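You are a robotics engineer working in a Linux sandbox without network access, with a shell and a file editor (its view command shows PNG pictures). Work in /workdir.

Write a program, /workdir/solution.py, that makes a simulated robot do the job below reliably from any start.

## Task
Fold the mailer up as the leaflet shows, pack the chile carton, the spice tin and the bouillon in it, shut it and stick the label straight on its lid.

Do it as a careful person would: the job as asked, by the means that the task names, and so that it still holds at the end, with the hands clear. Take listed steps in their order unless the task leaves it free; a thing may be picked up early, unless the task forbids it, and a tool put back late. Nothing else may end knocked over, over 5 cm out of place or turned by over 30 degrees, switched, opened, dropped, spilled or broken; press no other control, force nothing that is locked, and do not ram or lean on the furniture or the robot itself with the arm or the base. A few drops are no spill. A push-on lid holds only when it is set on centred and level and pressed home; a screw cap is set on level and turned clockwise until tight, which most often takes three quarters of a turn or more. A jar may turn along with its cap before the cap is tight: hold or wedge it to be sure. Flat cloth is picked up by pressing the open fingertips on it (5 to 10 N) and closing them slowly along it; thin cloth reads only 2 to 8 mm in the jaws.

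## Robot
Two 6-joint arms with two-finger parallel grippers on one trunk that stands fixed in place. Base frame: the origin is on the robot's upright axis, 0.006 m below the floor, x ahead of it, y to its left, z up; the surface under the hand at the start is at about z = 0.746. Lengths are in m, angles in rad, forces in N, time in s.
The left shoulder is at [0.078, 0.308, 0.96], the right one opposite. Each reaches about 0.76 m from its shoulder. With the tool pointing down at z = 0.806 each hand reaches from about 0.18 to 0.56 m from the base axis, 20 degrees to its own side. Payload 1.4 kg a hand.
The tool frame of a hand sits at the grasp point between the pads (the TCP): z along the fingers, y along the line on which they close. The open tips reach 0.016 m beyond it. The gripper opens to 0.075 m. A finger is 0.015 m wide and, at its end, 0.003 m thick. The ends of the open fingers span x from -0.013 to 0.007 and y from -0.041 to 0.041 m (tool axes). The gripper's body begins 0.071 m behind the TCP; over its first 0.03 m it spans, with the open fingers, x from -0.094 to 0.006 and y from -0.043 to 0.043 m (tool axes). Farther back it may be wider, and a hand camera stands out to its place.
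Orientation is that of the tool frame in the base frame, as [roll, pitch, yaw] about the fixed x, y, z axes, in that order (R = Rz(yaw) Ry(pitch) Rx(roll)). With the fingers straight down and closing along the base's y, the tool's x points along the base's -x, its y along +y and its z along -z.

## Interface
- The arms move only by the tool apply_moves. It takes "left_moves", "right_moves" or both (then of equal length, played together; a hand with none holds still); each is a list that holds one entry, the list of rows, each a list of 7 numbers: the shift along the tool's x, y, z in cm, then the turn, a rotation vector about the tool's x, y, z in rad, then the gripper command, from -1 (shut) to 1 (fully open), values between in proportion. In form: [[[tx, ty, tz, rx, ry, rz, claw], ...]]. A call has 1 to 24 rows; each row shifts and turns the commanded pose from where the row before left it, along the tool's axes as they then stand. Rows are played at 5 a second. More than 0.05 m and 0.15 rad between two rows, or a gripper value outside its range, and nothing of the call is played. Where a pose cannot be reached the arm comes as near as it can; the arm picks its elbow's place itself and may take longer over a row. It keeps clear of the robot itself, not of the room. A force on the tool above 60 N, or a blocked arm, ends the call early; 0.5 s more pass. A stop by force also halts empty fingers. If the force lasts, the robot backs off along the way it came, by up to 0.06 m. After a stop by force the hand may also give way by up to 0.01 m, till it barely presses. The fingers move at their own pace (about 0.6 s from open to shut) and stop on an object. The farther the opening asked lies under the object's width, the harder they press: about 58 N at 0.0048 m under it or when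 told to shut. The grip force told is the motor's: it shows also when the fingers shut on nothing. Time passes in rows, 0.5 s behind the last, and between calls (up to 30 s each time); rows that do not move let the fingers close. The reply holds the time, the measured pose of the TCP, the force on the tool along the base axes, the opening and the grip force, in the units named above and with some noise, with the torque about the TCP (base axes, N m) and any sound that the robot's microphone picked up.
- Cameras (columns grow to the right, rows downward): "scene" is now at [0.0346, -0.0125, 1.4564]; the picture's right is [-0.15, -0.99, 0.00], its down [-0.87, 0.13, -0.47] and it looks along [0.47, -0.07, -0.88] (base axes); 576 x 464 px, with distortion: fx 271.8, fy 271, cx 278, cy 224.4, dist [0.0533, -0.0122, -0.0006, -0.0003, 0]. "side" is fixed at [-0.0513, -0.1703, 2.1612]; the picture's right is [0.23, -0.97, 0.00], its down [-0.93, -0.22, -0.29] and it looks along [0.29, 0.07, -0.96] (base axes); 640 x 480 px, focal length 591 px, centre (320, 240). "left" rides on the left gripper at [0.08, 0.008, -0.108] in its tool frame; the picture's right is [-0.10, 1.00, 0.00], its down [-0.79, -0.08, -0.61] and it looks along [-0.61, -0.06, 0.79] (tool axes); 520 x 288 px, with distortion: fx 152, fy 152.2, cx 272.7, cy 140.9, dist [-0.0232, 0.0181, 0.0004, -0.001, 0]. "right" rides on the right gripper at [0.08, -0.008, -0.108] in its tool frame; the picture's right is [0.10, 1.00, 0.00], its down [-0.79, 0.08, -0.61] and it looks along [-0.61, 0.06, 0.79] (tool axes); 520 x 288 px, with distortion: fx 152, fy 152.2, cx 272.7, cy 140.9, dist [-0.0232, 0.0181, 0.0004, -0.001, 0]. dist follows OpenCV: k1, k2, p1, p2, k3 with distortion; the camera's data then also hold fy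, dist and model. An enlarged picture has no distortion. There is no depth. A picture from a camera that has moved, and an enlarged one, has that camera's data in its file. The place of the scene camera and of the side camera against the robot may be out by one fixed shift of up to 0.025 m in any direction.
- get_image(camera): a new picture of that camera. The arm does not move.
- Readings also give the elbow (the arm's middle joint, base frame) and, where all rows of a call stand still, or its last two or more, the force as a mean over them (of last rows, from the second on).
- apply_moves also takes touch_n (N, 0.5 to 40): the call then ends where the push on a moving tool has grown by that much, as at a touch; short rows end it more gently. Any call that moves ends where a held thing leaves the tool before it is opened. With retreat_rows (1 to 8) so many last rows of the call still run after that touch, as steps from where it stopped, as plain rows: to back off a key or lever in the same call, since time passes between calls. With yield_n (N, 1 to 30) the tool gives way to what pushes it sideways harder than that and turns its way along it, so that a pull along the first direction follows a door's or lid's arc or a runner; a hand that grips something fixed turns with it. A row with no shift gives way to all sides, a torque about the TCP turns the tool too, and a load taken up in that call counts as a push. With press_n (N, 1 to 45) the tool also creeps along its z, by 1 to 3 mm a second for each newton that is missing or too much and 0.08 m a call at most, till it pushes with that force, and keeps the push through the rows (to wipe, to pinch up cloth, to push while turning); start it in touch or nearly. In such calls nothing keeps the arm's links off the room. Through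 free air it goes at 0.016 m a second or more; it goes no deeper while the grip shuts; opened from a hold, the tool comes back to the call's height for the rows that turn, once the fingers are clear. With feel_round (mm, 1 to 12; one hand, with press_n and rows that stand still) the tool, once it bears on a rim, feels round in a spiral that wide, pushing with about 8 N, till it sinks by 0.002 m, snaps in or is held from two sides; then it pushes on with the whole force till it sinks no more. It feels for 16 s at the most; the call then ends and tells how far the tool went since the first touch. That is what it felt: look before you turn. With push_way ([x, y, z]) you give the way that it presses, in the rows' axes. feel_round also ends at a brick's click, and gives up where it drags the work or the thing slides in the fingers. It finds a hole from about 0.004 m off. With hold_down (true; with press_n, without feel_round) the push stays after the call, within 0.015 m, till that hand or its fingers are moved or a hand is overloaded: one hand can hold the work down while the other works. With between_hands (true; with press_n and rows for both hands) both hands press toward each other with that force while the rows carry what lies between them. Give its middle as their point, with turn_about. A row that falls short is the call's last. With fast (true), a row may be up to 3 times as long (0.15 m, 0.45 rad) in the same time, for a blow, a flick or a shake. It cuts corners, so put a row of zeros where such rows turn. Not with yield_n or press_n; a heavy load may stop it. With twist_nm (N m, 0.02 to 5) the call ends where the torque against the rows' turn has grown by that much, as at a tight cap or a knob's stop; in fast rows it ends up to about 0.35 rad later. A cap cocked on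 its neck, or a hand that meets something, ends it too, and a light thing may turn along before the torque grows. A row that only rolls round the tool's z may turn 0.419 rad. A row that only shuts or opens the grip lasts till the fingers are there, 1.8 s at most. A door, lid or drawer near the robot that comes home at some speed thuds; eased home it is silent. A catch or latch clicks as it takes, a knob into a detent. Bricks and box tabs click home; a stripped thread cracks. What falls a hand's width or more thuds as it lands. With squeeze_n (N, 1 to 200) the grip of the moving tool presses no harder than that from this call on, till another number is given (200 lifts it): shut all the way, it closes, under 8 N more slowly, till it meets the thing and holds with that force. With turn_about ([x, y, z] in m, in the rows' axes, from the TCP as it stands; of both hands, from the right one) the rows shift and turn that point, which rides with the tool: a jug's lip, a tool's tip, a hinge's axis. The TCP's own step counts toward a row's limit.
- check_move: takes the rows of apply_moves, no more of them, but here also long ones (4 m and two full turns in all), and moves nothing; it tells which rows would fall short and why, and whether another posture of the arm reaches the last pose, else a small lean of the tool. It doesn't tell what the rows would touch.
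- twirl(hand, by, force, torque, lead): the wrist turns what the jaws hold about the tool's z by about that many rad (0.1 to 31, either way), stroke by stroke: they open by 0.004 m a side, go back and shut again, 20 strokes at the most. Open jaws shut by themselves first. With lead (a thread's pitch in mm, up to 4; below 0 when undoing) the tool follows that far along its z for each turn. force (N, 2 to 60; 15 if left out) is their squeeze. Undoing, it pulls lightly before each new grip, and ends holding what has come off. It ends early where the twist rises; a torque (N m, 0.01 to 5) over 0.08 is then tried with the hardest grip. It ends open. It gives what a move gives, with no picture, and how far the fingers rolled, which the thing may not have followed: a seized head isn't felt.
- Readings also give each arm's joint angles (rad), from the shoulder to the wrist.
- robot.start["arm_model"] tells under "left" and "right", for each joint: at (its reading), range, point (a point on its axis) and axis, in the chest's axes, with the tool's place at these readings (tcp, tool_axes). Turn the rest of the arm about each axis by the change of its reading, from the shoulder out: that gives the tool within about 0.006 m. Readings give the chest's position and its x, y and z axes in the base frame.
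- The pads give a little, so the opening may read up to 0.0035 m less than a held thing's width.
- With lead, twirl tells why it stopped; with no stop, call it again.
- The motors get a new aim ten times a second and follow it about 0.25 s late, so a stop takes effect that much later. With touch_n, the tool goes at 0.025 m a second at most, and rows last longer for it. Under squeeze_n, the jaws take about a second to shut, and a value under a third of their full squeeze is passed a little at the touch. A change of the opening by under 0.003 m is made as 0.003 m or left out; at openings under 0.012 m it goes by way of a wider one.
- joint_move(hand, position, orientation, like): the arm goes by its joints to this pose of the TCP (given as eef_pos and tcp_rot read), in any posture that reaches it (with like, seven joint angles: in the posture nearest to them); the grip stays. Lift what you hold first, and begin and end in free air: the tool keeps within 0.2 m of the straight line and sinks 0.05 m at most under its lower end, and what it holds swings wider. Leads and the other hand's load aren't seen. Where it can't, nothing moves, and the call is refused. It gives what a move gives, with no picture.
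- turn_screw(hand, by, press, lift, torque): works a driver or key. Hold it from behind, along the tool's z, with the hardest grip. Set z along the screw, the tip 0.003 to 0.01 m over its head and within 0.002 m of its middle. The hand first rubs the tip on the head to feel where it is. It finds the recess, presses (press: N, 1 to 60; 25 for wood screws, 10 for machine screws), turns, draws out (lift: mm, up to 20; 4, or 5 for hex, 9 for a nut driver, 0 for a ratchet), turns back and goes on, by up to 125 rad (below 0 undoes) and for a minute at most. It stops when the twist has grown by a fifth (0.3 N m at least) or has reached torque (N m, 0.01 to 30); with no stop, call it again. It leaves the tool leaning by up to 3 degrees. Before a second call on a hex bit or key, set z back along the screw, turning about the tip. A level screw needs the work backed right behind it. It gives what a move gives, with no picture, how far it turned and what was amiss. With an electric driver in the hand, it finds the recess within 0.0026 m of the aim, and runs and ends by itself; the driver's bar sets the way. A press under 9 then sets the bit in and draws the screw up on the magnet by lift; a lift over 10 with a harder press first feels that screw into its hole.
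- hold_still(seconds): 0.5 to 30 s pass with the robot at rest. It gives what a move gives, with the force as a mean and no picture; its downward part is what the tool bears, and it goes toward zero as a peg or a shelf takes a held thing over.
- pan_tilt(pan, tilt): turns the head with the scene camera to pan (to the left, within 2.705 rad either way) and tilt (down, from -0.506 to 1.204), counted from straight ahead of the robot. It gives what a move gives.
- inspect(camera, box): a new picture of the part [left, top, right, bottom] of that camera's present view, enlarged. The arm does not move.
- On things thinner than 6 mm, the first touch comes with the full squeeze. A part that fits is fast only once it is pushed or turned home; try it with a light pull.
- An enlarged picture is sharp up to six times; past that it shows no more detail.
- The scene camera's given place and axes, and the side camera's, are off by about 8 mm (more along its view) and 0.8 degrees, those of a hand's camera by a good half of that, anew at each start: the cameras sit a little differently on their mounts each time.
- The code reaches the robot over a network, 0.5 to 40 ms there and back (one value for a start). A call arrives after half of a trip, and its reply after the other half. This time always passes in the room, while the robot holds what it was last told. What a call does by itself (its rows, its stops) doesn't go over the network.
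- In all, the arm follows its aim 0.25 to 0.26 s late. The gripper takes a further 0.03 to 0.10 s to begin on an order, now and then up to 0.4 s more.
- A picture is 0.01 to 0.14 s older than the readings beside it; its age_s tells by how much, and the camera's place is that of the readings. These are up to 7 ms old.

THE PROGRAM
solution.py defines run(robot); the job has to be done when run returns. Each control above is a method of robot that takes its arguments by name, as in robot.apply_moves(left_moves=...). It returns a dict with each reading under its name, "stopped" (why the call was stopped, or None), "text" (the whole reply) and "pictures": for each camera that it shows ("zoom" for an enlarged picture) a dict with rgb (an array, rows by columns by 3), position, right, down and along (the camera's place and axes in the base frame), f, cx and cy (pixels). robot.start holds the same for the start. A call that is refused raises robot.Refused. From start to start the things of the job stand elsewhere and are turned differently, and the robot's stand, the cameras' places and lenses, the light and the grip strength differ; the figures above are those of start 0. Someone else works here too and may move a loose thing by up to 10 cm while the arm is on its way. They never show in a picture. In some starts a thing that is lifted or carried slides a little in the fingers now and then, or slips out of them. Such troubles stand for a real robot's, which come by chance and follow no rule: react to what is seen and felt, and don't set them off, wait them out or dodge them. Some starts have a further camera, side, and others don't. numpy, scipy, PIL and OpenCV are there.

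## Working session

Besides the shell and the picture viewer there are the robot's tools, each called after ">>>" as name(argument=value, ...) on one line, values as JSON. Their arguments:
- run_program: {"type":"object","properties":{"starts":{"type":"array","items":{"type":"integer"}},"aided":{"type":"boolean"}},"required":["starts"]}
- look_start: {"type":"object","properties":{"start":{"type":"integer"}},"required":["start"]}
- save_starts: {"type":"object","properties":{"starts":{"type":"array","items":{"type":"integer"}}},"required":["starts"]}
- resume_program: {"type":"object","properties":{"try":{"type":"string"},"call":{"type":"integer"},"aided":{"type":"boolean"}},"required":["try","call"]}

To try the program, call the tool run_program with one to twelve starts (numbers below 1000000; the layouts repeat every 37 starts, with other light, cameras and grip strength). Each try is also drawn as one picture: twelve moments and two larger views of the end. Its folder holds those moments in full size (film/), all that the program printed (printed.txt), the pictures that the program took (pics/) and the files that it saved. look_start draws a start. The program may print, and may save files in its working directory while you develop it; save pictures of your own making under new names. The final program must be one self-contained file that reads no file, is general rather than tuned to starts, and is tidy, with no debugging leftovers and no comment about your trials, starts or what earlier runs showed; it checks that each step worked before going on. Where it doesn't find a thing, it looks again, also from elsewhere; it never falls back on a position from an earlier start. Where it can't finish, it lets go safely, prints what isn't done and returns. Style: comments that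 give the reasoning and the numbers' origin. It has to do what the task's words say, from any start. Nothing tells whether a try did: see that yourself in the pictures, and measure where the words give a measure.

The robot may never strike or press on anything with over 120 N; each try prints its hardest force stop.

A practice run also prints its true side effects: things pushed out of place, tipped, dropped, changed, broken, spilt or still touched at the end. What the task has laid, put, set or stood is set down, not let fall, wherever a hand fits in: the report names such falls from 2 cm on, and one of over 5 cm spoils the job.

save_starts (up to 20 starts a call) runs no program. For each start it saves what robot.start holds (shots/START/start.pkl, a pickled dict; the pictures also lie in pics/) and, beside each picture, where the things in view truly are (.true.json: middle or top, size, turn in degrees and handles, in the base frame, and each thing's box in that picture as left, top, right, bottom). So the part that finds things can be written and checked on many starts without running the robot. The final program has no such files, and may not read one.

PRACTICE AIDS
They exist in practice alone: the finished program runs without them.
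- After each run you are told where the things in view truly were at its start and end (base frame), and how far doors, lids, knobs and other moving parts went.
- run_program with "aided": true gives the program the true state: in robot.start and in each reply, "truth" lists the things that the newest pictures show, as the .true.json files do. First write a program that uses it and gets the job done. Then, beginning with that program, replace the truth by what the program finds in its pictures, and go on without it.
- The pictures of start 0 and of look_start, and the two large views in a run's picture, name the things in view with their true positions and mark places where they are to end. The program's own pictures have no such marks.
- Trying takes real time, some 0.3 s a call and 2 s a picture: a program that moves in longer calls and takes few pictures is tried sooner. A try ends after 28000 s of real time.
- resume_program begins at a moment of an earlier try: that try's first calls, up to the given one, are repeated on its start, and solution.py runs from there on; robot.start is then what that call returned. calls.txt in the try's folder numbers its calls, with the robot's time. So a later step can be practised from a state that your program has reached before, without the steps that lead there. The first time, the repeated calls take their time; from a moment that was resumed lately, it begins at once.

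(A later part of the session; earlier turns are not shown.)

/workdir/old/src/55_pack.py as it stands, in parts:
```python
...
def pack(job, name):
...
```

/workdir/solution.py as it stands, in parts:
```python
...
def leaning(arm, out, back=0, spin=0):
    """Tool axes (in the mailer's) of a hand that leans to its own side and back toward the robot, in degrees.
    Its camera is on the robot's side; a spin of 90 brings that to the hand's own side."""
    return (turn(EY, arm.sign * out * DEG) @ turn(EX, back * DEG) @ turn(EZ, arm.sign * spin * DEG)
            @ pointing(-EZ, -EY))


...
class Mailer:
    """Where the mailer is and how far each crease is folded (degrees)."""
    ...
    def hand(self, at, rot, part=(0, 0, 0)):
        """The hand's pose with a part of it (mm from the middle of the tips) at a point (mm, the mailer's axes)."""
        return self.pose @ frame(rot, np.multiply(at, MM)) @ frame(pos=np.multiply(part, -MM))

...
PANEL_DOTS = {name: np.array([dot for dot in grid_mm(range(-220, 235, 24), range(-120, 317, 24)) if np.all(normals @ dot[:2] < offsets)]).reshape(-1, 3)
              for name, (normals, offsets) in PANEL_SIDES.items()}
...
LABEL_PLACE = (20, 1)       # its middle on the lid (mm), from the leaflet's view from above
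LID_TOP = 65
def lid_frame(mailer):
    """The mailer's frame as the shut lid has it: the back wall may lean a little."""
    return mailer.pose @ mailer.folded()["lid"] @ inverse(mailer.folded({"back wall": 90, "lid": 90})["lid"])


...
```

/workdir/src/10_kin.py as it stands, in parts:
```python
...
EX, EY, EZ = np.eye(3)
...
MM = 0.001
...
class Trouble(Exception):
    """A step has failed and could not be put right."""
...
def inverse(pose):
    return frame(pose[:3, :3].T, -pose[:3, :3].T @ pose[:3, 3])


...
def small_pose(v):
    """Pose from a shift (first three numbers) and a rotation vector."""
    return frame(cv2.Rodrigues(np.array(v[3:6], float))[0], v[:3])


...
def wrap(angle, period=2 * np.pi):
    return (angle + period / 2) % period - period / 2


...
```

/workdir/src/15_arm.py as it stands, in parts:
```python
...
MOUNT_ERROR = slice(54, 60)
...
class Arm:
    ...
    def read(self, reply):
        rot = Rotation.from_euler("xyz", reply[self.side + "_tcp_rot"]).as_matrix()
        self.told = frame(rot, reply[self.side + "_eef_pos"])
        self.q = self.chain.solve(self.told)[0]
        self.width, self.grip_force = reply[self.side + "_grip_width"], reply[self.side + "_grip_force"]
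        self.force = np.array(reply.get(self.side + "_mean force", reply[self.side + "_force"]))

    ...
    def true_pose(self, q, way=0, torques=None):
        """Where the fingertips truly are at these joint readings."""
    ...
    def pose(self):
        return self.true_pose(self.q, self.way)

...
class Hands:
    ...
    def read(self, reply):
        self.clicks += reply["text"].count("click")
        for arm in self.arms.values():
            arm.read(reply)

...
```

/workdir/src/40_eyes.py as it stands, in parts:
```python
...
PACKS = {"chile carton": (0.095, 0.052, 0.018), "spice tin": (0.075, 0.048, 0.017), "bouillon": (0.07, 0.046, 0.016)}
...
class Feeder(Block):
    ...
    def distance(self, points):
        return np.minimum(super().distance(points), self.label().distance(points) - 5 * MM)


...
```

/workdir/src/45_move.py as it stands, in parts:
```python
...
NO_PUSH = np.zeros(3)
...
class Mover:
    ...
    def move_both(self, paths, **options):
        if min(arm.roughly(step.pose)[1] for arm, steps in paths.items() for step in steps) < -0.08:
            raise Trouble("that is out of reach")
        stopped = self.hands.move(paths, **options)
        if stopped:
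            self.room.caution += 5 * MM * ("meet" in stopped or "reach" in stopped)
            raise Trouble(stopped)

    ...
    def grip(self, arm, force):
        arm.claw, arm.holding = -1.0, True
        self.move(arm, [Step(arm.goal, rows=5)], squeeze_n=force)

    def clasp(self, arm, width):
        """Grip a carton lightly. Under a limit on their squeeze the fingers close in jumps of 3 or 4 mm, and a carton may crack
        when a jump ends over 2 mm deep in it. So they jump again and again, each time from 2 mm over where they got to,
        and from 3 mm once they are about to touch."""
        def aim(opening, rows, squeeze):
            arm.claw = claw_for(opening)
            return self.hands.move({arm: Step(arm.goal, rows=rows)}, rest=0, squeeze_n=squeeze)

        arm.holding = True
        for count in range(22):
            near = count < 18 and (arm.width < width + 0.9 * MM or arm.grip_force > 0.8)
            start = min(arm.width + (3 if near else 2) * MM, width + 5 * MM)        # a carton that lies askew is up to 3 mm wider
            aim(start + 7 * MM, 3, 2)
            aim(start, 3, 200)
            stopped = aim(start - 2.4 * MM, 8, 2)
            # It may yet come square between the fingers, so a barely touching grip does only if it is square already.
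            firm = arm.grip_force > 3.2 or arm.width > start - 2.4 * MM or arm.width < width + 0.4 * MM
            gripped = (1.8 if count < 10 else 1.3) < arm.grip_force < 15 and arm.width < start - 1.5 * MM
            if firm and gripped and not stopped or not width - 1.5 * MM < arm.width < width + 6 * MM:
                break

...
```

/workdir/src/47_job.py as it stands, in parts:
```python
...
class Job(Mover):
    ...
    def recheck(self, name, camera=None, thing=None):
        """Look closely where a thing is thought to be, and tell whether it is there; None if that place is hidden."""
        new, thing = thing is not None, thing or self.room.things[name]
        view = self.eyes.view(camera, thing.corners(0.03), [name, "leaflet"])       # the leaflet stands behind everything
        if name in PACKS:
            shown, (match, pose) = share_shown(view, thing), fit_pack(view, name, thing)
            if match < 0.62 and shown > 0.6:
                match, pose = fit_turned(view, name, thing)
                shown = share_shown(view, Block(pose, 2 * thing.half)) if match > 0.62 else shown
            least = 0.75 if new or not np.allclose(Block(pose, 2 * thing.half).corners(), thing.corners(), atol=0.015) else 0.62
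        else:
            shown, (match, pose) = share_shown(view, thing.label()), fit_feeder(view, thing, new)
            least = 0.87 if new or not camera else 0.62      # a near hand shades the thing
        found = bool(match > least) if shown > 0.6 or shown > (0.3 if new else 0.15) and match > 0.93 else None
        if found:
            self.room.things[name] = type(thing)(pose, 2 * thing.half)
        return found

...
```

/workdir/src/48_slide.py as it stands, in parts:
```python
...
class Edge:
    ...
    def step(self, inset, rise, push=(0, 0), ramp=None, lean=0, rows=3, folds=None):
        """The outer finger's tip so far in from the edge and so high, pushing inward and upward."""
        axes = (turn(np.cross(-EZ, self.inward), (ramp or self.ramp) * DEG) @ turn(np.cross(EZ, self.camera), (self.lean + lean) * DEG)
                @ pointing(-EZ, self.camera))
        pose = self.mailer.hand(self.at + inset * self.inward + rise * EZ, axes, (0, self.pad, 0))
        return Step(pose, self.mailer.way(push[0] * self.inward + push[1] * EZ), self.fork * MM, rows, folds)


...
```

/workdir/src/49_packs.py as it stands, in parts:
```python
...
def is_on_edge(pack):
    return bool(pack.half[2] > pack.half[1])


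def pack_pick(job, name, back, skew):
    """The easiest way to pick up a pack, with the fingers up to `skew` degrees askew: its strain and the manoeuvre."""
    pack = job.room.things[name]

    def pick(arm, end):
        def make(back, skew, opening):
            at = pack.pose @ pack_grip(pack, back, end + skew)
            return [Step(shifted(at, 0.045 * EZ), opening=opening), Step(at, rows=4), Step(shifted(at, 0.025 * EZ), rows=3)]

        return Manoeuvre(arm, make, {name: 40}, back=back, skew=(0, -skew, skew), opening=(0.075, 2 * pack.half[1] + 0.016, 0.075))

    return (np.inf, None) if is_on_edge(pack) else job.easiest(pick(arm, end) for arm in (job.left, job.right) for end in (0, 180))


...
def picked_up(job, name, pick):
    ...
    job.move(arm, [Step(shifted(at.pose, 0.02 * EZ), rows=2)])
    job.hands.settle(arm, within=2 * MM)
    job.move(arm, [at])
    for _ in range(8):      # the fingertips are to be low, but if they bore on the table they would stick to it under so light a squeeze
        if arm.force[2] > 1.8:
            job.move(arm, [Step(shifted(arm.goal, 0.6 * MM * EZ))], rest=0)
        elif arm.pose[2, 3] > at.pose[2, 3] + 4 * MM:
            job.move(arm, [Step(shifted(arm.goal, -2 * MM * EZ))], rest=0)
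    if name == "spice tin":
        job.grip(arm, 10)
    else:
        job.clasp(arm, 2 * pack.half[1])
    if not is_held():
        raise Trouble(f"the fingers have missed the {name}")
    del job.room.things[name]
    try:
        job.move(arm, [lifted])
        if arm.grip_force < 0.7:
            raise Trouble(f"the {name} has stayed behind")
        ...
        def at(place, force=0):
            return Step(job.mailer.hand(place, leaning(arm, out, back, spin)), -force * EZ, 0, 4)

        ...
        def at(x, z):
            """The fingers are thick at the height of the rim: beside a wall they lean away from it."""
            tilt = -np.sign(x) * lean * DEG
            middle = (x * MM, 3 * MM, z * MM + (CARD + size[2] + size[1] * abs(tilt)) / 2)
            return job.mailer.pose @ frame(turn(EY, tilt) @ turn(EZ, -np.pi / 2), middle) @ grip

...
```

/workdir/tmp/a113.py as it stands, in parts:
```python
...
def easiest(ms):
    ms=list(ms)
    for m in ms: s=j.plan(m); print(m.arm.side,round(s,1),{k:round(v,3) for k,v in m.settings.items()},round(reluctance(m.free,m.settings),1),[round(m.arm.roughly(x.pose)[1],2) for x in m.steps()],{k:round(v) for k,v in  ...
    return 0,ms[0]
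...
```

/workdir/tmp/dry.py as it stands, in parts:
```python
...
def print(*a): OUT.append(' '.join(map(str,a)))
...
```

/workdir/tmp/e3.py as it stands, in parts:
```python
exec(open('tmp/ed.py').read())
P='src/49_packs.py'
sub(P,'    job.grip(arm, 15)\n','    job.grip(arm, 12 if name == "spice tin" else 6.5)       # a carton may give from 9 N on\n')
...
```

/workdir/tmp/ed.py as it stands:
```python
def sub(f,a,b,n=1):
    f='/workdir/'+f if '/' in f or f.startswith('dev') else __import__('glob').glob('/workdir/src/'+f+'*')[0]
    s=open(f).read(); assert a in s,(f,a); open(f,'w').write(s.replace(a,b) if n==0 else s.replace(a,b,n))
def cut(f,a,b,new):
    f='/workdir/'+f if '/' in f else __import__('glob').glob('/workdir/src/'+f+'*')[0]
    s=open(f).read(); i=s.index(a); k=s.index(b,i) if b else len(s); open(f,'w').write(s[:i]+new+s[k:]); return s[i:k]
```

```bash
cd /workdir; python3 - <<'E'
exec(open('tmp/ed.py').read())
sub('47','''        new, thing = thing is not None, thing or self.room.things[name]
''','''        new, thing = thing is not None, thing or self.room.things[name]
        if camera and thing.distance(camera.pose[:3, 3]) > 0.6:      # at so low a slant, a degree of the wrist makes 30 mm
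            return None
''')
sub('src/49_packs.py','''    return (np.inf, None) if is_on_edge(pack) else job.easiest(pick(arm, end) for arm in (job.left, job.right) for end in (0, 180))
''','''    arms = (job.left, job.right) if pack.pose[1, 3] > 0 else (job.right, job.left)      # other things equal, the nearer sags less
    return (np.inf, None) if is_on_edge(pack) else job.easiest(pick(arm, end) for arm in arms for end in (0, 180))
''')
sub('src/49_packs.py','''    if name == "spice tin":
        job.grip(arm, 10)
''','''    if arm.pose[2, 3] > at.pose[2, 3] + 9 * MM:
        raise Trouble(f"a finger has come down on the {name}")
    if name == "spice tin":
        job.grip(arm, 10)
''')
sub('45','not width - 1.5 * MM < arm.width < width + 6 * MM','not width - 3 * MM < arm.width < width + 6 * MM')
E
cat src/[0-9]*.py | awk '{l=length($0); if(l>140)a++; if(l>130)b++; if(l>120)c++} END{print a,b,c,NR}'; python3 tmp/unused.py; python3 -m pyflakes --version; which black yapf autopep8 ruff; awk 'length($0)>140{print FILENAME":"FNR": "$0}' src/[0-9]*.py
```

```text
26 70 180 2944
2945 lines; longest 170 ; >140: 26
src/25_blank.py:64:     change = fit_pictures({view: view.coloured("mailer")}, lambda view, change, level: view.paint(shapes, level, guess @ small_pose(change)),
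src/35_plan.py:54: PANEL_DOTS = {name: np.array([dot for dot in grid_mm(range(-220, 235, 24), range(-120, 317, 24)) if np.all(normals @ dot[:2] < offsets)]).reshape(-1, 3)
src/40_eyes.py:103:     return fit_shape(view, near * filled(view.coloured(name), int(0.012 / view.pixel_size(pack.pose)) | 1), pack.pose, CUBE * pack.half, free)
src/45_move.py:85:         return np.array([max(lowest - pose[2, 3], 0) / MM + sum(self.room.strains(arm, pose, q, opening, flaps, others, load=arm.load).values())
src/47_job.py:72:                 if score > (0.1 if standing or name not in PACKS else 0.25) and self.recheck(name, camera, thing) and (camera is None or self.recheck(name) is not False):
src/48_slide.py:63:         ways = (follow(arm, at, opposite, camera, *hand) for hand in ((34, 12), (72, 6), (22, 24), (40, 10, 20), (40, 10, -18)) for camera in (1, -1))
src/48_slide.py:89:     job.move_both({arm: [edge.step(0, felt[arm] - 2, (5.5, -2)), edge.step(0, felt[arm] - 1, (5.5, -1)), edge.step(0, felt[arm], light, rows=2),
src/49_packs.py:102:     places = [(*(arm.chain.points[0, :2] + polar(reach, heading)), yaw) for heading in range(-60, 61, 5) for reach in np.arange(0.26, 0.57, 0.02)
src/49_packs.py:126:         strain = min(grip_strain(job, arm, name, spot.pose @ pack_grip(pack, back, end)) for arm in arms for back in (0, 29) for end in (0, 180))
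src/49_packs.py:175:     ways = (spot @ frame(turn(EZ, end)) @ grip for points in (keep_out, blank) for spot in free_spots(job, name, arm, points) for end in (0, np.pi))
src/49_packs.py:280:         insist(job, f"pack the {name}", lambda: is_packed(job, name), lambda: put_in(job, name, PACK_PLACES[name] + job.room_lacking), tries=7)
src/49_place.py:52:     return sorted((slide_path(job.mailer.pose, job.work_place, bulge) for bulge in grid_mm(*[(-100, -50, 0, 50, 100)] * 2)[:, :2]), key=cost)
src/49_place.py:107:         clear(np.vstack([*(carry(pose, footprint(job.mailer)) for pose in path[1:]), carry(job.work_place, area), *finger_marks(grips[:1])]))
src/49_place.py:116:         return (np.linalg.norm(place_of(inverse(job.work_place) @ job.mailer.pose) * (1, 1, 0.2)) < 0.016     # as near as the hands can bring it
src/50_fold.py:214:         return [on_lower_finger(mailer, y, ahead, *at) for at in ((14,), (25, 0.7), (38, 1), (52, 1), (64, 1), (64, 1), (48, 0.5), (24,), (20, 0, 100))]
src/50_fold.py:218:         return [on_lower_finger(Mailer(flat, mailer.angles), lift.settings["y"], ahead, back, 0, out, slope) for back, out in ((17, 100), (8, 12))]
src/50_fold.py:313:     fold = Fold(arm, make, {"tuck flap": 35}, {"back wall": 87}, 86, play, x=(72, 40, 74), out=(40, 0, 70), back=(10, -15, 40), spin=(0, -90, 130))
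src/50_fold.py:357:     return Fold(arm, make, {arm.side + " inner wall": 60}, side_folds(arm, 54, 8), 30, play, y=(-3, -25, 10), ramp=(45, 28, 45), lean=(18, 0, 35))
src/50_fold.py:372:             opening = min(np.interp(heading, (100, 150), (30, 72)), np.interp(heading, (180, 215), (122 if fresh else 107, 107)) - x * (heading > 140))
src/50_fold.py:390:         return steps + [Step(finger(100, z, 0, 0, 0), -force * EZ, 0.03, 3, side_folds(arm, 90, 180)) for z, force in ((12, 0), (12, 34 if fold.tries else 26), (90, 0))]
src/50_fold.py:441:     insist(job, "lift the back wall", lambda: job.mailer.angles["back wall"] > 22, lambda: start_back_wall(job), ["back wall", "left lid wing"])
src/60_lid.py:76:             rear, front = (carry(panel, np.array([arm.sign * x, 259 + y, -1.5 - z]) * MM) for panel, y, z in ((top, -behind, 0), (face, ahead, off)))
src/60_lid.py:88:         first, second = (on(max(now, min(now + lid, 54)), rest + flap, 0, 44, off, 0.066 * EY) for lid, flap, off in ((0, 0, 2), (10, 24, 0)))
src/60_lid.py:102:         return [Step(job.mailer.hand((x, end * y, z), leaning(arm, out, back, spin)), opening=0, rows=3) for y, z in ((90, 75), (90, 44), (71, 44))]
src/65_label.py:39:     return Manoeuvre(arm, make, {"label feeder": 0, "lid": 10}, slant=(0, *sorted((-25 * camera, 80 * camera))), bend=(20, 10, 75), low=(32, 28, 62))
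src/65_label.py:57:             above, on = (Mailer(lid_frame(job.mailer)).hand((LABEL_PLACE[0], LABEL_PLACE[1] + y, LID_TOP + z), leaning(arm, 0, back)) for z in (9, 0))
python3.13: No module named pyflakes
which: no black in (/usr/local/sbin:/usr/local/bin:/usr/sbin:/usr/bin:/sbin:/bin)
which: no yapf in (/usr/local/sbin:/usr/local/bin:/usr/sbin:/usr/bin:/sbin:/bin)
which: no autopep8 in (/usr/local/sbin:/usr/local/bin:/usr/sbin:/usr/bin:/sbin:/bin)
which: no ruff in (/usr/local/sbin:/usr/local/bin:/usr/sbin:/usr/bin:/sbin:/bin)
```

```bash
cd /workdir; rm -rf src_bak; cp -r src src_bak; cat > tmp/wrap.py <<'E'
import ast,glob,io,tokenize,textwrap,re
L=120
def norm(s):
    t=ast.parse(s)
    for n in ast.walk(t):
        if isinstance(n,ast.Expr) and isinstance(n.value,ast.Constant) and isinstance(n.value.value,str): n.value.value=' '.join(n.value.value.split())
    return ast.dump(t)
def fix(s,skip):
    lines=s.split('\n'); toks=list(tokenize.generate_tokens(io.StringIO(s).readline))
    for i,l in enumerate(lines):
        if len(l)<=L or l in skip: continue
        ind=l[:len(l)-len(l.lstrip())]
        if l.lstrip().startswith('#'):
            a=i
            while a>0 and lines[a-1].startswith(ind+'# ') and not lines[a-1].rstrip().endswith('.') and '---' not in lines[a-1]: a-=1
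            b=i
            while lines[b+1].startswith(ind+'# '): b+=1
            lines[a:b+1]=textwrap.wrap(' '.join(x.lstrip()[2:] for x in lines[a:b+1]),L,initial_indent=ind+'# ',subsequent_indent=ind+'# ',break_on_hyphens=False)
            return '\n'.join(lines)
        d=next((t for t in toks if t.type==tokenize.STRING and t.string.startswith('"""') and t.start[0]<=i+1<=t.end[0]),None)
        if d:
            a,b=i,i
            while b<d.end[0]-1 and lines[b+1].strip() and lines[b+1].strip()!='"""': b+=1
            lines[a:b+1]=textwrap.wrap(' '.join(x.strip() for x in lines[a:b+1]),L,initial_indent=ind,subsequent_indent=ind,break_on_hyphens=False)
            return '\n'.join(lines)
        stack=[];c=[];prev=None;com=None;fs=0;start_depth=None;lam=[]
        for t in toks:
            if t.start[0]>i+1: break
            here=t.start[0]==i+1
            if here and start_depth is None: start_depth=len(stack)
            if here and t.type==tokenize.COMMENT: com=t
            if here and stack and not fs and prev.start[0]==i+1 and t.type not in(tokenize.COMMENT,tokenize.NL,tokenize.NEWLINE):
                k={'for':0,'or':1,'and':2,'if':3,'else':4,'|':5,'+':6,'-':7,'@':7}.get(t.string)
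                if t.string in '+-' and prev.type==tokenize.OP and prev.string not in ')]': k=None
                if prev.string==',' and not stack[-1][2]: k=1
                if k is not None: c.append((len(stack)*8+k,t.start[1],stack[-1][1]+1))
            if t.type==tokenize.FSTRING_START: fs+=1
            if t.type==tokenize.FSTRING_END: fs-=1
            if stack and t.string in('for','lambda'): stack[-1][2]=True
            if stack and t.string in('in',':'): stack[-1][2]=False
            if t.type==tokenize.OP and t.string in '([{': stack.append([*t.start,False])
            if t.type==tokenize.OP and t.string in ')]}': stack.pop()
            prev=t
        if com:
            code=l[:com.start[1]].rstrip(); txt=com.string[2:]
            if len(code)+4+len(txt)<=L: lines[i]=code+'  # '+txt; return '\n'.join(lines)
            if not start_depth:
                txt='# '+txt[0].upper()+txt[1:]+'.'
                lines[i:i+1]=[code,ind+'    '+txt] if re.match(r'\s*(except|else|elif)',code) else [ind+txt,code]
                print('MOVED',txt); return '\n'.join(lines)
        ok=[(sc+abs(p-(len(l)-p+col))/60,p,col) for sc,p,col in c if len(l[:p].rstrip())<=L and col+len(l)-p<=L and col<p-8
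            and not any(r==i+1 and cc>=p for r,cc,_ in stack)]
        if ok and not com:
            sc,p,col=min(ok); lines[i:i+1]=[l[:p].rstrip(),' '*col+l[p:]]
            if sc>21: print('DEEP\n'+'\n'.join(lines[i:i+2]))
            return '\n'.join(lines)
        skip.add(l); print('MANUAL',f,'\n'+l)
for f in sorted(glob.glob('src/[0-9]*.py')):
    s=s0=open(f).read(); skip=set()
    while (n:=fix(s,skip)): s=n
    assert norm(s)==norm(s0),f
    open(f,'w').write(s)
E
python3 tmp/wrap.py; cat src/[0-9]*.py | awk '{l=length($0); if(l>120)c++} END{print c,NR}'
```

```text
MANUAL src/25_blank.py 
            gap = inverse(blank @ camera) @ arm.true_pose(q, way, torque) @ arm.mount @ small_pose(arm.errors[MOUNT_ERROR])
DEEP
PANEL_DOTS = {name: np.array([dot for dot in grid_mm(range(-220, 235, 24), range(-120, 317, 24))
                              if np.all(normals @ dot[:2] < offsets)]).reshape(-1, 3)
MOVED # Unlike a corner of the table.
MANUAL src/40_eyes.py 
        return arm.pose @ arm.mount @ small_pose(arm.errors[MOUNT_ERROR]) if arm else self.fix @ self.whole["scene"].told
DEEP
        return np.array([max(lowest - pose[2, 3], 0) / MM
                         + sum(self.room.strains(arm, pose, q, opening, flaps, others, load=arm.load).values())
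MOVED # A carton that lies askew is up to 3 mm wider.
MANUAL src/47_job.py 
                if score > (0.1 if standing or name not in PACKS else 0.25) and self.recheck(name, camera, thing) and (camera is None or self.recheck(name) is not False):
MOVED # A touch will turn a wing.
DEEP
    job.move_both({arm: [edge.step(0, felt[arm] - 2, (5.5, -2)),
                         edge.step(0, felt[arm] - 1, (5.5, -1)), edge.step(0, felt[arm], light, rows=2),
MOVED # Other things equal, the nearer sags less.
MOVED # The fingertips are to be low, but if they bore on the table they would stick to it under so light a squeeze.
DEEP
                (start + 0.04 * EZ, NO_PUSH, 1), (start, down, 5), (end, down, 12), (end + 0.04 * EZ - 0.015 * way,
                                                                                     NO_PUSH, 4))]
DEEP
PANEL_MARKS = {name: np.vstack([PANEL_DOTS[name][::2], *(np.linspace(a, b, int(np.linalg.norm(b - a) / 0.02) + 1,
                                                                     endpoint=False)
DEEP
        clear(np.vstack([*(carry(pose, footprint(job.mailer)) for pose in path[1:]),
                         carry(job.work_place, area), *finger_marks(grips[:1])]))
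MOVED # As near as the hands can bring it.
MOVED # In the end a poorer place has to do.
MOVED # The edge rises straight.
MOVED # The robot may take the layers' snapping together for a loss.
MOVED # A degree of the lid makes about one of the wing's rest.
MOVED # Once bent, the flap is in the holding arm's way.
MOVED # Only then is there room behind the lid.
DEEP
        above, on = (Mailer(lid_frame(job.mailer)).hand((LABEL_PLACE[0] + arm.sign * x,
                                                         LABEL_PLACE[1] + 36, LID_TOP + z),
3 3107
```

```bash
cd /workdir; python3 - <<'E'
exec(open('tmp/ed.py').read())
sub('25','''            gap = inverse(blank @ camera) @ arm.true_pose(q, way, torque) @ arm.mount @ small_pose(arm.errors[MOUNT_ERROR])
''','''            mount = arm.mount @ small_pose(arm.errors[MOUNT_ERROR])
            gap = inverse(blank @ camera) @ arm.true_pose(q, way, torque) @ mount
''')
sub('40','''        return arm.pose @ arm.mount @ small_pose(arm.errors[MOUNT_ERROR]) if arm else self.fix @ self.whole["scene"].told
''','''        if arm:
            return arm.pose @ arm.mount @ small_pose(arm.errors[MOUNT_ERROR])
        return self.fix @ self.whole["scene"].told
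''')
sub('47','''                if score > (0.1 if standing or name not in PACKS else 0.25) and self.recheck(name, camera, thing) and (camera is None or self.recheck(name) is not False):
''','''                if (score > (0.1 if standing or name not in PACKS else 0.25) and self.recheck(name, camera, thing)
                        and (camera is None or self.recheck(name) is not False)):
''')
sub('48','''    job.move_both({arm: [edge.step(0, felt[arm] - 2, (5.5, -2)),
                         edge.step(0, felt[arm] - 1, (5.5, -1)), edge.step(0, felt[arm], light, rows=2),
                          edge.step(0, 7, light, rows=5)] for arm, edge in firsts.items()})
''','''    job.move_both({arm: [edge.step(0, felt[arm] - 2, (5.5, -2)), edge.step(0, felt[arm] - 1, (5.5, -1)),
                         edge.step(0, felt[arm], light, rows=2), edge.step(0, 7, light, rows=5)]
                   for arm, edge in firsts.items()})
''')
sub('src/49_packs.py','''                (start + 0.04 * EZ, NO_PUSH, 1), (start, down, 5), (end, down, 12), (end + 0.04 * EZ - 0.015 * way,
                                                                                     NO_PUSH, 4))]
''','''                (start + 0.04 * EZ, NO_PUSH, 1), (start, down, 5), (end, down, 12),
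                (end + 0.04 * EZ - 0.015 * way, NO_PUSH, 4))]
''')
E
grep -n -A3 "^PANEL_MARKS" src/49_place.py; grep -n -B1 -A4 "^PANEL_DOTS" src/35_plan.py; grep -n -B3 -A2 "Unlike a corner\|The edge rises straight\|As near as the hands\|Only then is there" src/*.py | cut -d- -f3- | cut -c1-130; grep -n -A6 "^def label_pin" src/65_label.py; grep -n "mount" src/25_blank.py | cut -c1-140; cat src/05_doc.py
```

```text
3:PANEL_MARKS = {name: np.vstack([PANEL_DOTS[name][::2], *(np.linspace(a, b, int(np.linalg.norm(b - a) / 0.02) + 1,
4-                                                                     endpoint=False)
5-                                                         for a, b in zip(panel[3], np.roll(panel[3], 1, axis=0)))])
6-               for name, panel in PANELS.items()}
57-PANEL_SIDES = {name: sides_of(panel[3]) for name, panel in PANELS.items()}
58:PANEL_DOTS = {name: np.array([dot for dot in grid_mm(range(-220, 235, 24), range(-120, 317, 24))
59-                              if np.all(normals @ dot[:2] < offsets)]).reshape(-1, 3)
60-              for name, (normals, offsets) in PANEL_SIDES.items()}
61-
62-
                    int(0.008 / view.pixel_size(feeder.pose)) | 1)
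    match, label = fit_shape(view, target, feeder.pose @ LABEL_ON_FEEDER, LABEL_CORNERS)
    rims = np.array([grid_mm((-43,), (0, 20, 40)), grid_mm((43,), (0, 20, 40)), grid_mm((-20, 0, 20), (60,))])
src/40_eyes.py:127:    # Unlike a corner of the table.
    framed = not new or view.sample(view.project(carry(label, rims)), target).mean(1).max() < 0.4
    return match * (framed and pale > 1.6 * dark), label @ inverse(LABEL_ON_FEEDER)

            drag(job, path)

    def is_placed():
src/49_place.py:127:        # As near as the hands can bring it.
        return (np.linalg.norm(place_of(inverse(job.work_place) @ job.mailer.pose) * (1, 1, 0.2)) < 0.016
                or awkwardness(job, job.mailer.pose, area) < awkwardness(job, job.work_place, area) + next(leeway))

    def play(job, arm, steps):
        holder, pose = job.other(arm), job.mailer.pose
        outward, down = arm.sign * pose[:3, 0], Step(holder.goal, holder.push, rows=4)
src/50_fold.py:373:        # The edge rises straight.
        up = shifted(tipped(pose, -9 * arm.sign) @ inverse(pose) @ down.pose, 8 * MM * outward)
        job.move_both({holder: [Step(down.pose, NO_PUSH, rows=3), Step(up, rows=4), Step(up)], arm: steps[:1] * 3})

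    steps, job.steadying = guide.steps(), other
    job.move(arm, steps[:1])
    job.hands.settle(arm)
src/60_lid.py:164:    # Only then is there room behind the lid.
    change = next(count for count, step in enumerate(steps[1:], 2) if step.folds["lid"] >= 38)
    try:
45:def label_pin(job, arm):
46-    """Hold the laid label down, or it would come off with the finger that its glue has touched."""
47-    def make(x, out, back, spin):
48-        above, on = (Mailer(lid_frame(job.mailer)).hand((LABEL_PLACE[0] + arm.sign * x,
49-                                                         LABEL_PLACE[1] + 36, LID_TOP + z),
50-                                                        leaning(arm, out, back, spin)) for z in (25, 1))
51-        return [Step(above, opening=0), Step(on, rows=4), Step(on, -9 * EZ, rows=3)]
114:            seen = carry(inverse(arm.mount @ small_pose(errors[MOUNT_ERROR])), tips[arm][0])
118:            mount = arm.mount @ small_pose(arm.errors[MOUNT_ERROR])
119:            gap = inverse(blank @ camera) @ arm.true_pose(q, way, torque) @ mount
"""Folds a flat mailer up into a box, packs three things into it, shuts it and labels it.

The steps are the leaflet's: front and back wall up, ears in, side walls up and rolled in till their tabs click, packs
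in, the lid's wings and tuck flap bent, lid shut with both inside the walls, label on the lid.

The arms are soft and their readings are some millimetres off, so the program first calibrates arms and cameras against
the flat blank. From then on it keeps a model of the mailer (its place and the angle of each crease) and of the things
around it, fits that to new pictures after each step, and repeats a step until the pictures show it done.
"""
```

```bash
cd /workdir; python3 - <<'E'
exec(open('tmp/ed.py').read())
sub('src/49_place.py','''PANEL_MARKS = {name: np.vstack([PANEL_DOTS[name][::2], *(np.linspace(a, b, int(np.linalg.norm(b - a) / 0.02) + 1,
                                                                     endpoint=False)
                                                         for a, b in zip(panel[3], np.roll(panel[3], 1, axis=0)))])
''','''# Points on each panel and, every 20 mm, along its outline.
PANEL_MARKS = {name: np.vstack([PANEL_DOTS[name][::2],
                                *(np.linspace(a, b, int(np.linalg.norm(b - a) / 0.02) + 1, endpoint=False)
                                  for a, b in zip(panel[3], np.roll(panel[3], 1, axis=0)))])
''')
sub('40','# Unlike a corner of the table.','# The label has the dark feeder on three sides, unlike a corner of the table.')
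sub('src/49_place.py','# As near as the hands can bring it.','# The hands cannot bring it nearer than about 16 mm.')
sub('50','# The edge rises straight.','# The shift outward lets the free edge rise straight.')
sub('60','# Only then is there room behind the lid.','# The other hand changes to the back wall as soon as there is room behind the lid.')
sub('65','''        above, on = (Mailer(lid_frame(job.mailer)).hand((LABEL_PLACE[0] + arm.sign * x,
                                                         LABEL_PLACE[1] + 36, LID_TOP + z),
                                                        leaning(arm, out, back, spin)) for z in (25, 1))
''','''        lid, rot = Mailer(lid_frame(job.mailer)), leaning(arm, out, back, spin)
        above, on = (lid.hand((LABEL_PLACE[0] + arm.sign * x, LABEL_PLACE[1] + 36, LID_TOP + z), rot) for z in (25, 1))
''')
E
cat src/[0-9]*.py > solution.py; python3 tmp/unused.py; python3 -c "import solution; print('ok')"; grep -n -i "start [0-9]\|trial\|earlier run\|debug\|TODO\|open(\|truth\|pickle\|sleep" solution.py | head; grep -n "print(" solution.py | cut -c1-130; time (S=30 W=200 timeout 500 ./dry "[8,2]" "[boxed,packing,shutting,labelling]")
```

```text
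3112 lines; longest 120 ; >140: 0
ok
356:        steps, todo = [], list(zip(*rows.values()))
357:        while todo:
358:            step = todo.pop(0)
362:                todo[:0] = zip(*map(halves, step))
2241:        todo, before, steps = left_to_do(), dict(mailer.angles), []
2242:        for fold in todo:
2249:        for fold in todo:
2256:            if fold is not todo[-1]:
3102:    job, todo = Job(robot), dict(STAGES)
3106:            del todo[name]
1528:            print(f"While trying to {what}: {trouble}.")
1870:    others = other_things(job, name, carry(job.mailer.pose, footprint(job.mailer))) + pack.pose[2, 3] * EZ
1913:    blank = carry(job.mailer.pose, footprint(job.mailer))  # with an awkward grip, only a halfway place may be in reach
2045:def footprint(mailer):
2051:    return np.vstack([footprint(mailer), *(spots for name, spots in LANDINGS.items() if mailer.angles[name] < 70)])
2087:    marks = footprint(job.mailer) + 5 * MM * EZ
2148:        clear(np.vstack([*(carry(pose, footprint(job.mailer)) for pose in path[1:]),
3038:        print("The label has stayed on the feeder.")
3096:        print(f"Trying once more: {trouble}.")
3108:        print(f"Giving up: {trouble}. Not done: {', '.join(todo)}.")
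2 place 41,7,-88; at 41,7,-88; aside c 46,33; pack_lowering l lid:7 Lt:8 Li:9 Lw:3 Lfe:3; aside b 30,-19; pack_lowering r lid:7 Rfe:9 Ro:7 Rt:16 Ri:18 Rw:4 Rbe:6; L r 0,57,39 56s
8 place 41,6,-88; at 41,6,-88; pack_lowering l lid:15 tuck:9 Lw:9 Lt:7 Li:9 Lfe:3; aside b 32,-32; pack_lowering r lid:7 Rfe:9 Ro:7 Rt:16 Ri:18 Rw:4 Rbe:6; L r 0,26,39 48s
real	0m56.011s
user	1m43.749s
sys	0m0.079s
```

>>> run_program(starts=[1000,1003,1006,1009,1012,1015,1018,1021,1024,1027,1030,1033], aided=false)

```text
start 1000: the program ran to its end; ended at 1537 s after 820 calls; force stops 0; side effects: none; picture: runs/109_start1000/film.png
truly, at the start (base frame, m): mailer middle [0.351, 0.022, 0.744], turned -116.0 degrees; chile carton middle [0.589, 0.367, 0.752], turned -75.0 degrees; mailer inside top [0.355, 0.021, 0.746], turned -116.0 degrees; spice tin middle [0.375, 0.31, 0.751], turned 1.0 degrees; bouillon middle [0.383, -0.323, 0.751], turned -140.0 degrees; label middle [0.541, -0.413, 0.818], turned -105.0 degrees; mailer left front ear middle [0.321, 0.182, 0.744], turned to -0.0 degrees (shut 90.0, open 0.0); mailer left outer wall middle [0.411, 0.144, 0.744], turned to 0.0 degrees (shut 90.0, open 0.0); mailer left wall top middle [0.426, 0.175, 0.744], turned to 0.0 degrees (shut 90.0, open 0.0); mailer left inner wall middle [0.441, 0.206, 0.744], turned to 0.0 degrees (shut 90.0, open 0.0); mailer front wall middle [0.263, 0.066, 0.744], turned to 0.0 degrees (shut 90.0, open 0.0); mailer left back ear middle [0.495, 0.096, 0.744], turned to 0.0 degrees (shut 90.0, open 0.0); mailer right inner wall middle [0.261, -0.161, 0.744], turned to 0.0 degrees (shut 90.0, open 0.0); mailer right wall top middle [0.276, -0.13, 0.744], turned to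 0.0 degrees (shut 90.0, open 0.0); mailer right outer wall middle [0.291, -0.099, 0.744], turned to 0.0 degrees (shut 90.0, open 0.0); mailer right back ear middle [0.38, -0.137, 0.744], turned to 0.0 degrees (shut 90.0, open 0.0)
truly, at the end (base frame, m): mailer middle [0.377, 0.047, 0.744], turned -93.0 degrees; chile carton middle [0.391, 0.099, 0.755], turned -3.0 degrees; mailer inside top [0.381, 0.047, 0.746], turned -93.0 degrees; spice tin middle [0.383, 0.046, 0.754], turned -4.0 degrees; bouillon middle [0.383, -0.018, 0.754], turned 176.0 degrees; label middle [0.381, 0.03, 0.807], turned -92.0 degrees; mailer left wall top middle [0.382, 0.147, 0.808], turned to 83.3 degrees (shut 90.0, open 0.0); mailer left front ear middle [0.346, 0.149, 0.775], turned to 89.6 degrees (shut 90.0, open 0.0); mailer left outer wall middle [0.382, 0.151, 0.776], turned to 89.6 degrees (shut 90.0, open 0.0); mailer left inner wall middle [0.382, 0.143, 0.777], turned to 96.0 degrees (shut 90.0, open 0.0); mailer left lid wing middle [0.382, 0.138, 0.782], turned to 91.4 degrees (shut 90.0, open 0.0); mailer left back ear middle [0.418, 0.145, 0.774], turned to 89.6 degrees (shut 90.0, open 0.0); label feeder middle [0.573, -0.422, 0.78], turned -105.0 degrees; mailer right wall top middle [0.372, -0.053, 0.808], turned to 81.2 degrees (shut 90.0, open 0.0); mailer right front ear middle [0.336, -0.051, 0.775], turned to 89.6 degrees (shut 90.0, open 0.0); mailer right outer wall middle [0.372, -0.056, 0.776], turned to 89.6 degrees (shut 90.0, open 0.0)
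truly, parts that move: mailer left front ear turns from 90 (shut) to 0 (open) degrees: -0 at the start, -21.1 to 158.7 on the way, 89.6 at the end; mailer left outer wall turns from 90 (shut) to 0 (open) degrees: 0 at the start, -0.2 to 90.4 on the way, 89.6 at the end; mailer left wall top turns from 90 (shut) to 0 (open) degrees: 0 at the start, 0 to 98.3 on the way, 83.3 at the end; mailer left inner wall turns from 90 (shut) to 0 (open) degrees: 0 at the start, 0 to 109 on the way, 96 at the end; mailer front wall turns from 90 (shut) to 0 (open) degrees: 0 at the start, 0 to 144 on the way, 89.7 at the end; mailer left back ear turns from 90 (shut) to 0 (open) degrees: 0 at the start, -12.7 to 153.5 on the way, 89.6 at the end; mailer right inner wall turns from 90 (shut) to 0 (open) degrees: 0 at the start, 0 to 109.2 on the way, 98.1 at the end; mailer right wall top turns from 90 (shut) to 0 (open) degrees: 0 at the start, 0 to 98.5 on the way, 81.2 at the end
While trying to fold the front wall: the finger has run ahead and may have slipped off.
While trying to pack the bouillon: the bouillon has come down on something.

start 1003: the program ran to its end; ended at 1590 s after 847 calls; force stops 0; side effects: none; picture: runs/109_start1003/film.png
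truly, at the start (base frame, m): mailer middle [0.448, -0.158, 0.737], turned -106.0 degrees; chile carton middle [0.517, 0.203, 0.744], turned -83.0 degrees; mailer inside top [0.452, -0.159, 0.738], turned -106.0 degrees; spice tin middle [0.409, 0.162, 0.744], turned -115.0 degrees; bouillon middle [0.311, -0.468, 0.743], turned -2.0 degrees; label middle [0.435, -0.486, 0.81], turned -89.0 degrees; mailer left front ear middle [0.391, -0.006, 0.737], turned to -0.0 degrees (shut 90.0, open 0.0); mailer front wall middle [0.354, -0.131, 0.737], turned to 0.0 degrees (shut 90.0, open 0.0); mailer right front ear middle [0.32, -0.256, 0.737], turned to -0.0 degrees (shut 90.0, open 0.0); mailer left outer wall middle [0.485, -0.028, 0.737], turned to 0.0 degrees (shut 90.0, open 0.0); mailer right outer wall middle [0.411, -0.287, 0.737], turned to 0.0 degrees (shut 90.0, open 0.0); mailer right wall top middle [0.402, -0.321, 0.737], turned to 0.0 degrees (shut 90.0, open 0.0); mailer left wall top middle [0.495, 0.006, 0.737], turned to 0.0 degrees (shut 90.0, open 0.0); mailer right inner wall middle [0.392, -0.354, 0.737], turned to 0.0 degrees (shut 90.0, open 0.0); mailer left inner wall middle [0.504, 0.039, 0.737], turned to 0.0 degrees (shut 90.0, open 0.0); mailer right back ear middle [0.506, -0.309, 0.737], turned to 0.0 degrees (shut 90.0, open 0.0)
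truly, at the end (base frame, m): mailer middle [0.386, -0.012, 0.737], turned -93.0 degrees; chile carton middle [0.405, 0.043, 0.747], turned -4.0 degrees; mailer inside top [0.39, -0.013, 0.738], turned -93.0 degrees; spice tin middle [0.404, -0.009, 0.747], turned -5.0 degrees; bouillon middle [0.394, -0.069, 0.746], turned -3.0 degrees; label middle [0.386, -0.03, 0.799], turned -93.0 degrees; label feeder middle [0.468, -0.485, 0.773], turned -89.0 degrees; mailer right wall top middle [0.38, -0.112, 0.8], turned to 81.3 degrees (shut 90.0, open 0.0); mailer left wall top middle [0.392, 0.088, 0.8], turned to 80.1 degrees (shut 90.0, open 0.0); mailer right outer wall middle [0.38, -0.116, 0.768], turned to 89.6 degrees (shut 90.0, open 0.0); mailer left front ear middle [0.356, 0.09, 0.767], turned to 89.6 degrees (shut 90.0, open 0.0); mailer right inner wall middle [0.381, -0.109, 0.77], turned to 97.9 degrees (shut 90.0, open 0.0); mailer left outer wall middle [0.393, 0.091, 0.768], turned to 89.6 degrees (shut 90.0, open 0.0); mailer right lid wing middle [0.381, -0.104, 0.774], turned to 90.4 degrees (shut 90.0, open 0.0); mailer left inner wall middle [0.392, 0.084, 0.77], turned to 99.2 degrees (shut 90.0, open 0.0); mailer left lid wing middle [0.392, 0.079, 0.774], turned to 91.7 degrees (shut 90.0, open 0.0)
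truly, parts that move: mailer left front ear turns from 90 (shut) to 0 (open) degrees: -0 at the start, -24.8 to 163.8 on the way, 89.6 at the end; mailer front wall turns from 90 (shut) to 0 (open) degrees: 0 at the start, 0 to 145.3 on the way, 89.4 at the end; mailer right front ear turns from 90 (shut) to 0 (open) degrees: -0 at the start, -24.8 to 159.9 on the way, 89.6 at the end; mailer left outer wall turns from 90 (shut) to 0 (open) degrees: 0 at the start, -0.1 to 90.4 on the way, 89.6 at the end; mailer right outer wall turns from 90 (shut) to 0 (open) degrees: 0 at the start, -0.1 to 90.5 on the way, 89.6 at the end; mailer right wall top turns from 90 (shut) to 0 (open) degrees: 0 at the start, 0 to 97.9 on the way, 81.3 at the end; mailer left wall top turns from 90 (shut) to 0 (open) degrees: 0 at the start, 0 to 98.2 on the way, 80.1 at the end; mailer right inner wall turns from 90 (shut) to 0 (open) degrees: 0 at the start, 0 to 109.9 on the way, 97.9 at the end
While trying to move the spice tin out of the way: the spice tin has moved.
While trying to fold the front wall: the finger has run ahead and may have slipped off.

start 1006: the program ran to its end; ended at 1437 s after 770 calls; force stops 0; side effects: none; picture: runs/109_start1006/film.png
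truly, at the start (base frame, m): mailer middle [0.356, -0.106, 0.733], turned -80.0 degrees; chile carton middle [0.309, 0.293, 0.74], turned 145.0 degrees; mailer inside top [0.36, -0.106, 0.734], turned -80.0 degrees; spice tin middle [0.391, 0.2, 0.74], turned -5.0 degrees; bouillon middle [0.332, -0.421, 0.739], turned -73.0 degrees; label middle [0.453, -0.48, 0.806], turned -96.0 degrees; mailer left front ear middle [0.238, 0.005, 0.733], turned to -0.0 degrees (shut 90.0, open 0.0); mailer left outer wall middle [0.333, 0.027, 0.733], turned to 0.0 degrees (shut 90.0, open 0.0); mailer left wall top middle [0.327, 0.061, 0.733], turned to 0.0 degrees (shut 90.0, open 0.0); mailer left inner wall middle [0.321, 0.095, 0.733], turned to 0.0 degrees (shut 90.0, open 0.0); mailer front wall middle [0.259, -0.123, 0.733], turned to 0.0 degrees (shut 90.0, open 0.0); mailer left back ear middle [0.429, 0.038, 0.733], turned to 0.0 degrees (shut 90.0, open 0.0); mailer right front ear middle [0.282, -0.251, 0.733], turned to -0.0 degrees (shut 90.0, open 0.0); mailer right wall top middle [0.385, -0.274, 0.733], turned to 0.0 degrees (shut 90.0, open 0.0); mailer right outer wall middle [0.379, -0.239, 0.733], turned to 0.0 degrees (shut 90.0, open 0.0); mailer right inner wall middle [0.39, -0.307, 0.733], turned to 0.0 degrees (shut 90.0, open 0.0)
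truly, at the end (base frame, m): mailer middle [0.393, 0.002, 0.733], turned -89.0 degrees; chile carton middle [0.402, 0.051, 0.743], turned 178.0 degrees; mailer inside top [0.397, 0.002, 0.734], turned -89.0 degrees; spice tin middle [0.398, 0.001, 0.743], turned -2.0 degrees; bouillon middle [0.4, -0.051, 0.742], turned 1.0 degrees; label middle [0.396, -0.018, 0.795], turned -89.0 degrees; label feeder middle [0.485, -0.483, 0.769], turned -96.0 degrees; mailer left wall top middle [0.391, 0.102, 0.796], turned to 81.5 degrees (shut 90.0, open 0.0); mailer left front ear middle [0.354, 0.101, 0.764], turned to 89.6 degrees (shut 90.0, open 0.0); mailer right wall top middle [0.396, -0.099, 0.797], turned to 79.5 degrees (shut 90.0, open 0.0); mailer left outer wall middle [0.391, 0.105, 0.765], turned to 89.6 degrees (shut 90.0, open 0.0); mailer left inner wall middle [0.391, 0.098, 0.766], turned to 97.8 degrees (shut 90.0, open 0.0); mailer left lid wing middle [0.391, 0.094, 0.77], turned to 89.1 degrees (shut 90.0, open 0.0); mailer right outer wall middle [0.396, -0.102, 0.765], turned to 89.7 degrees (shut 90.0, open 0.0); mailer left back ear middle [0.427, 0.102, 0.763], turned to 89.6 degrees (shut 90.0, open 0.0); mailer right inner wall middle [0.395, -0.095, 0.766], turned to 99.7 degrees (shut 90.0, open 0.0)
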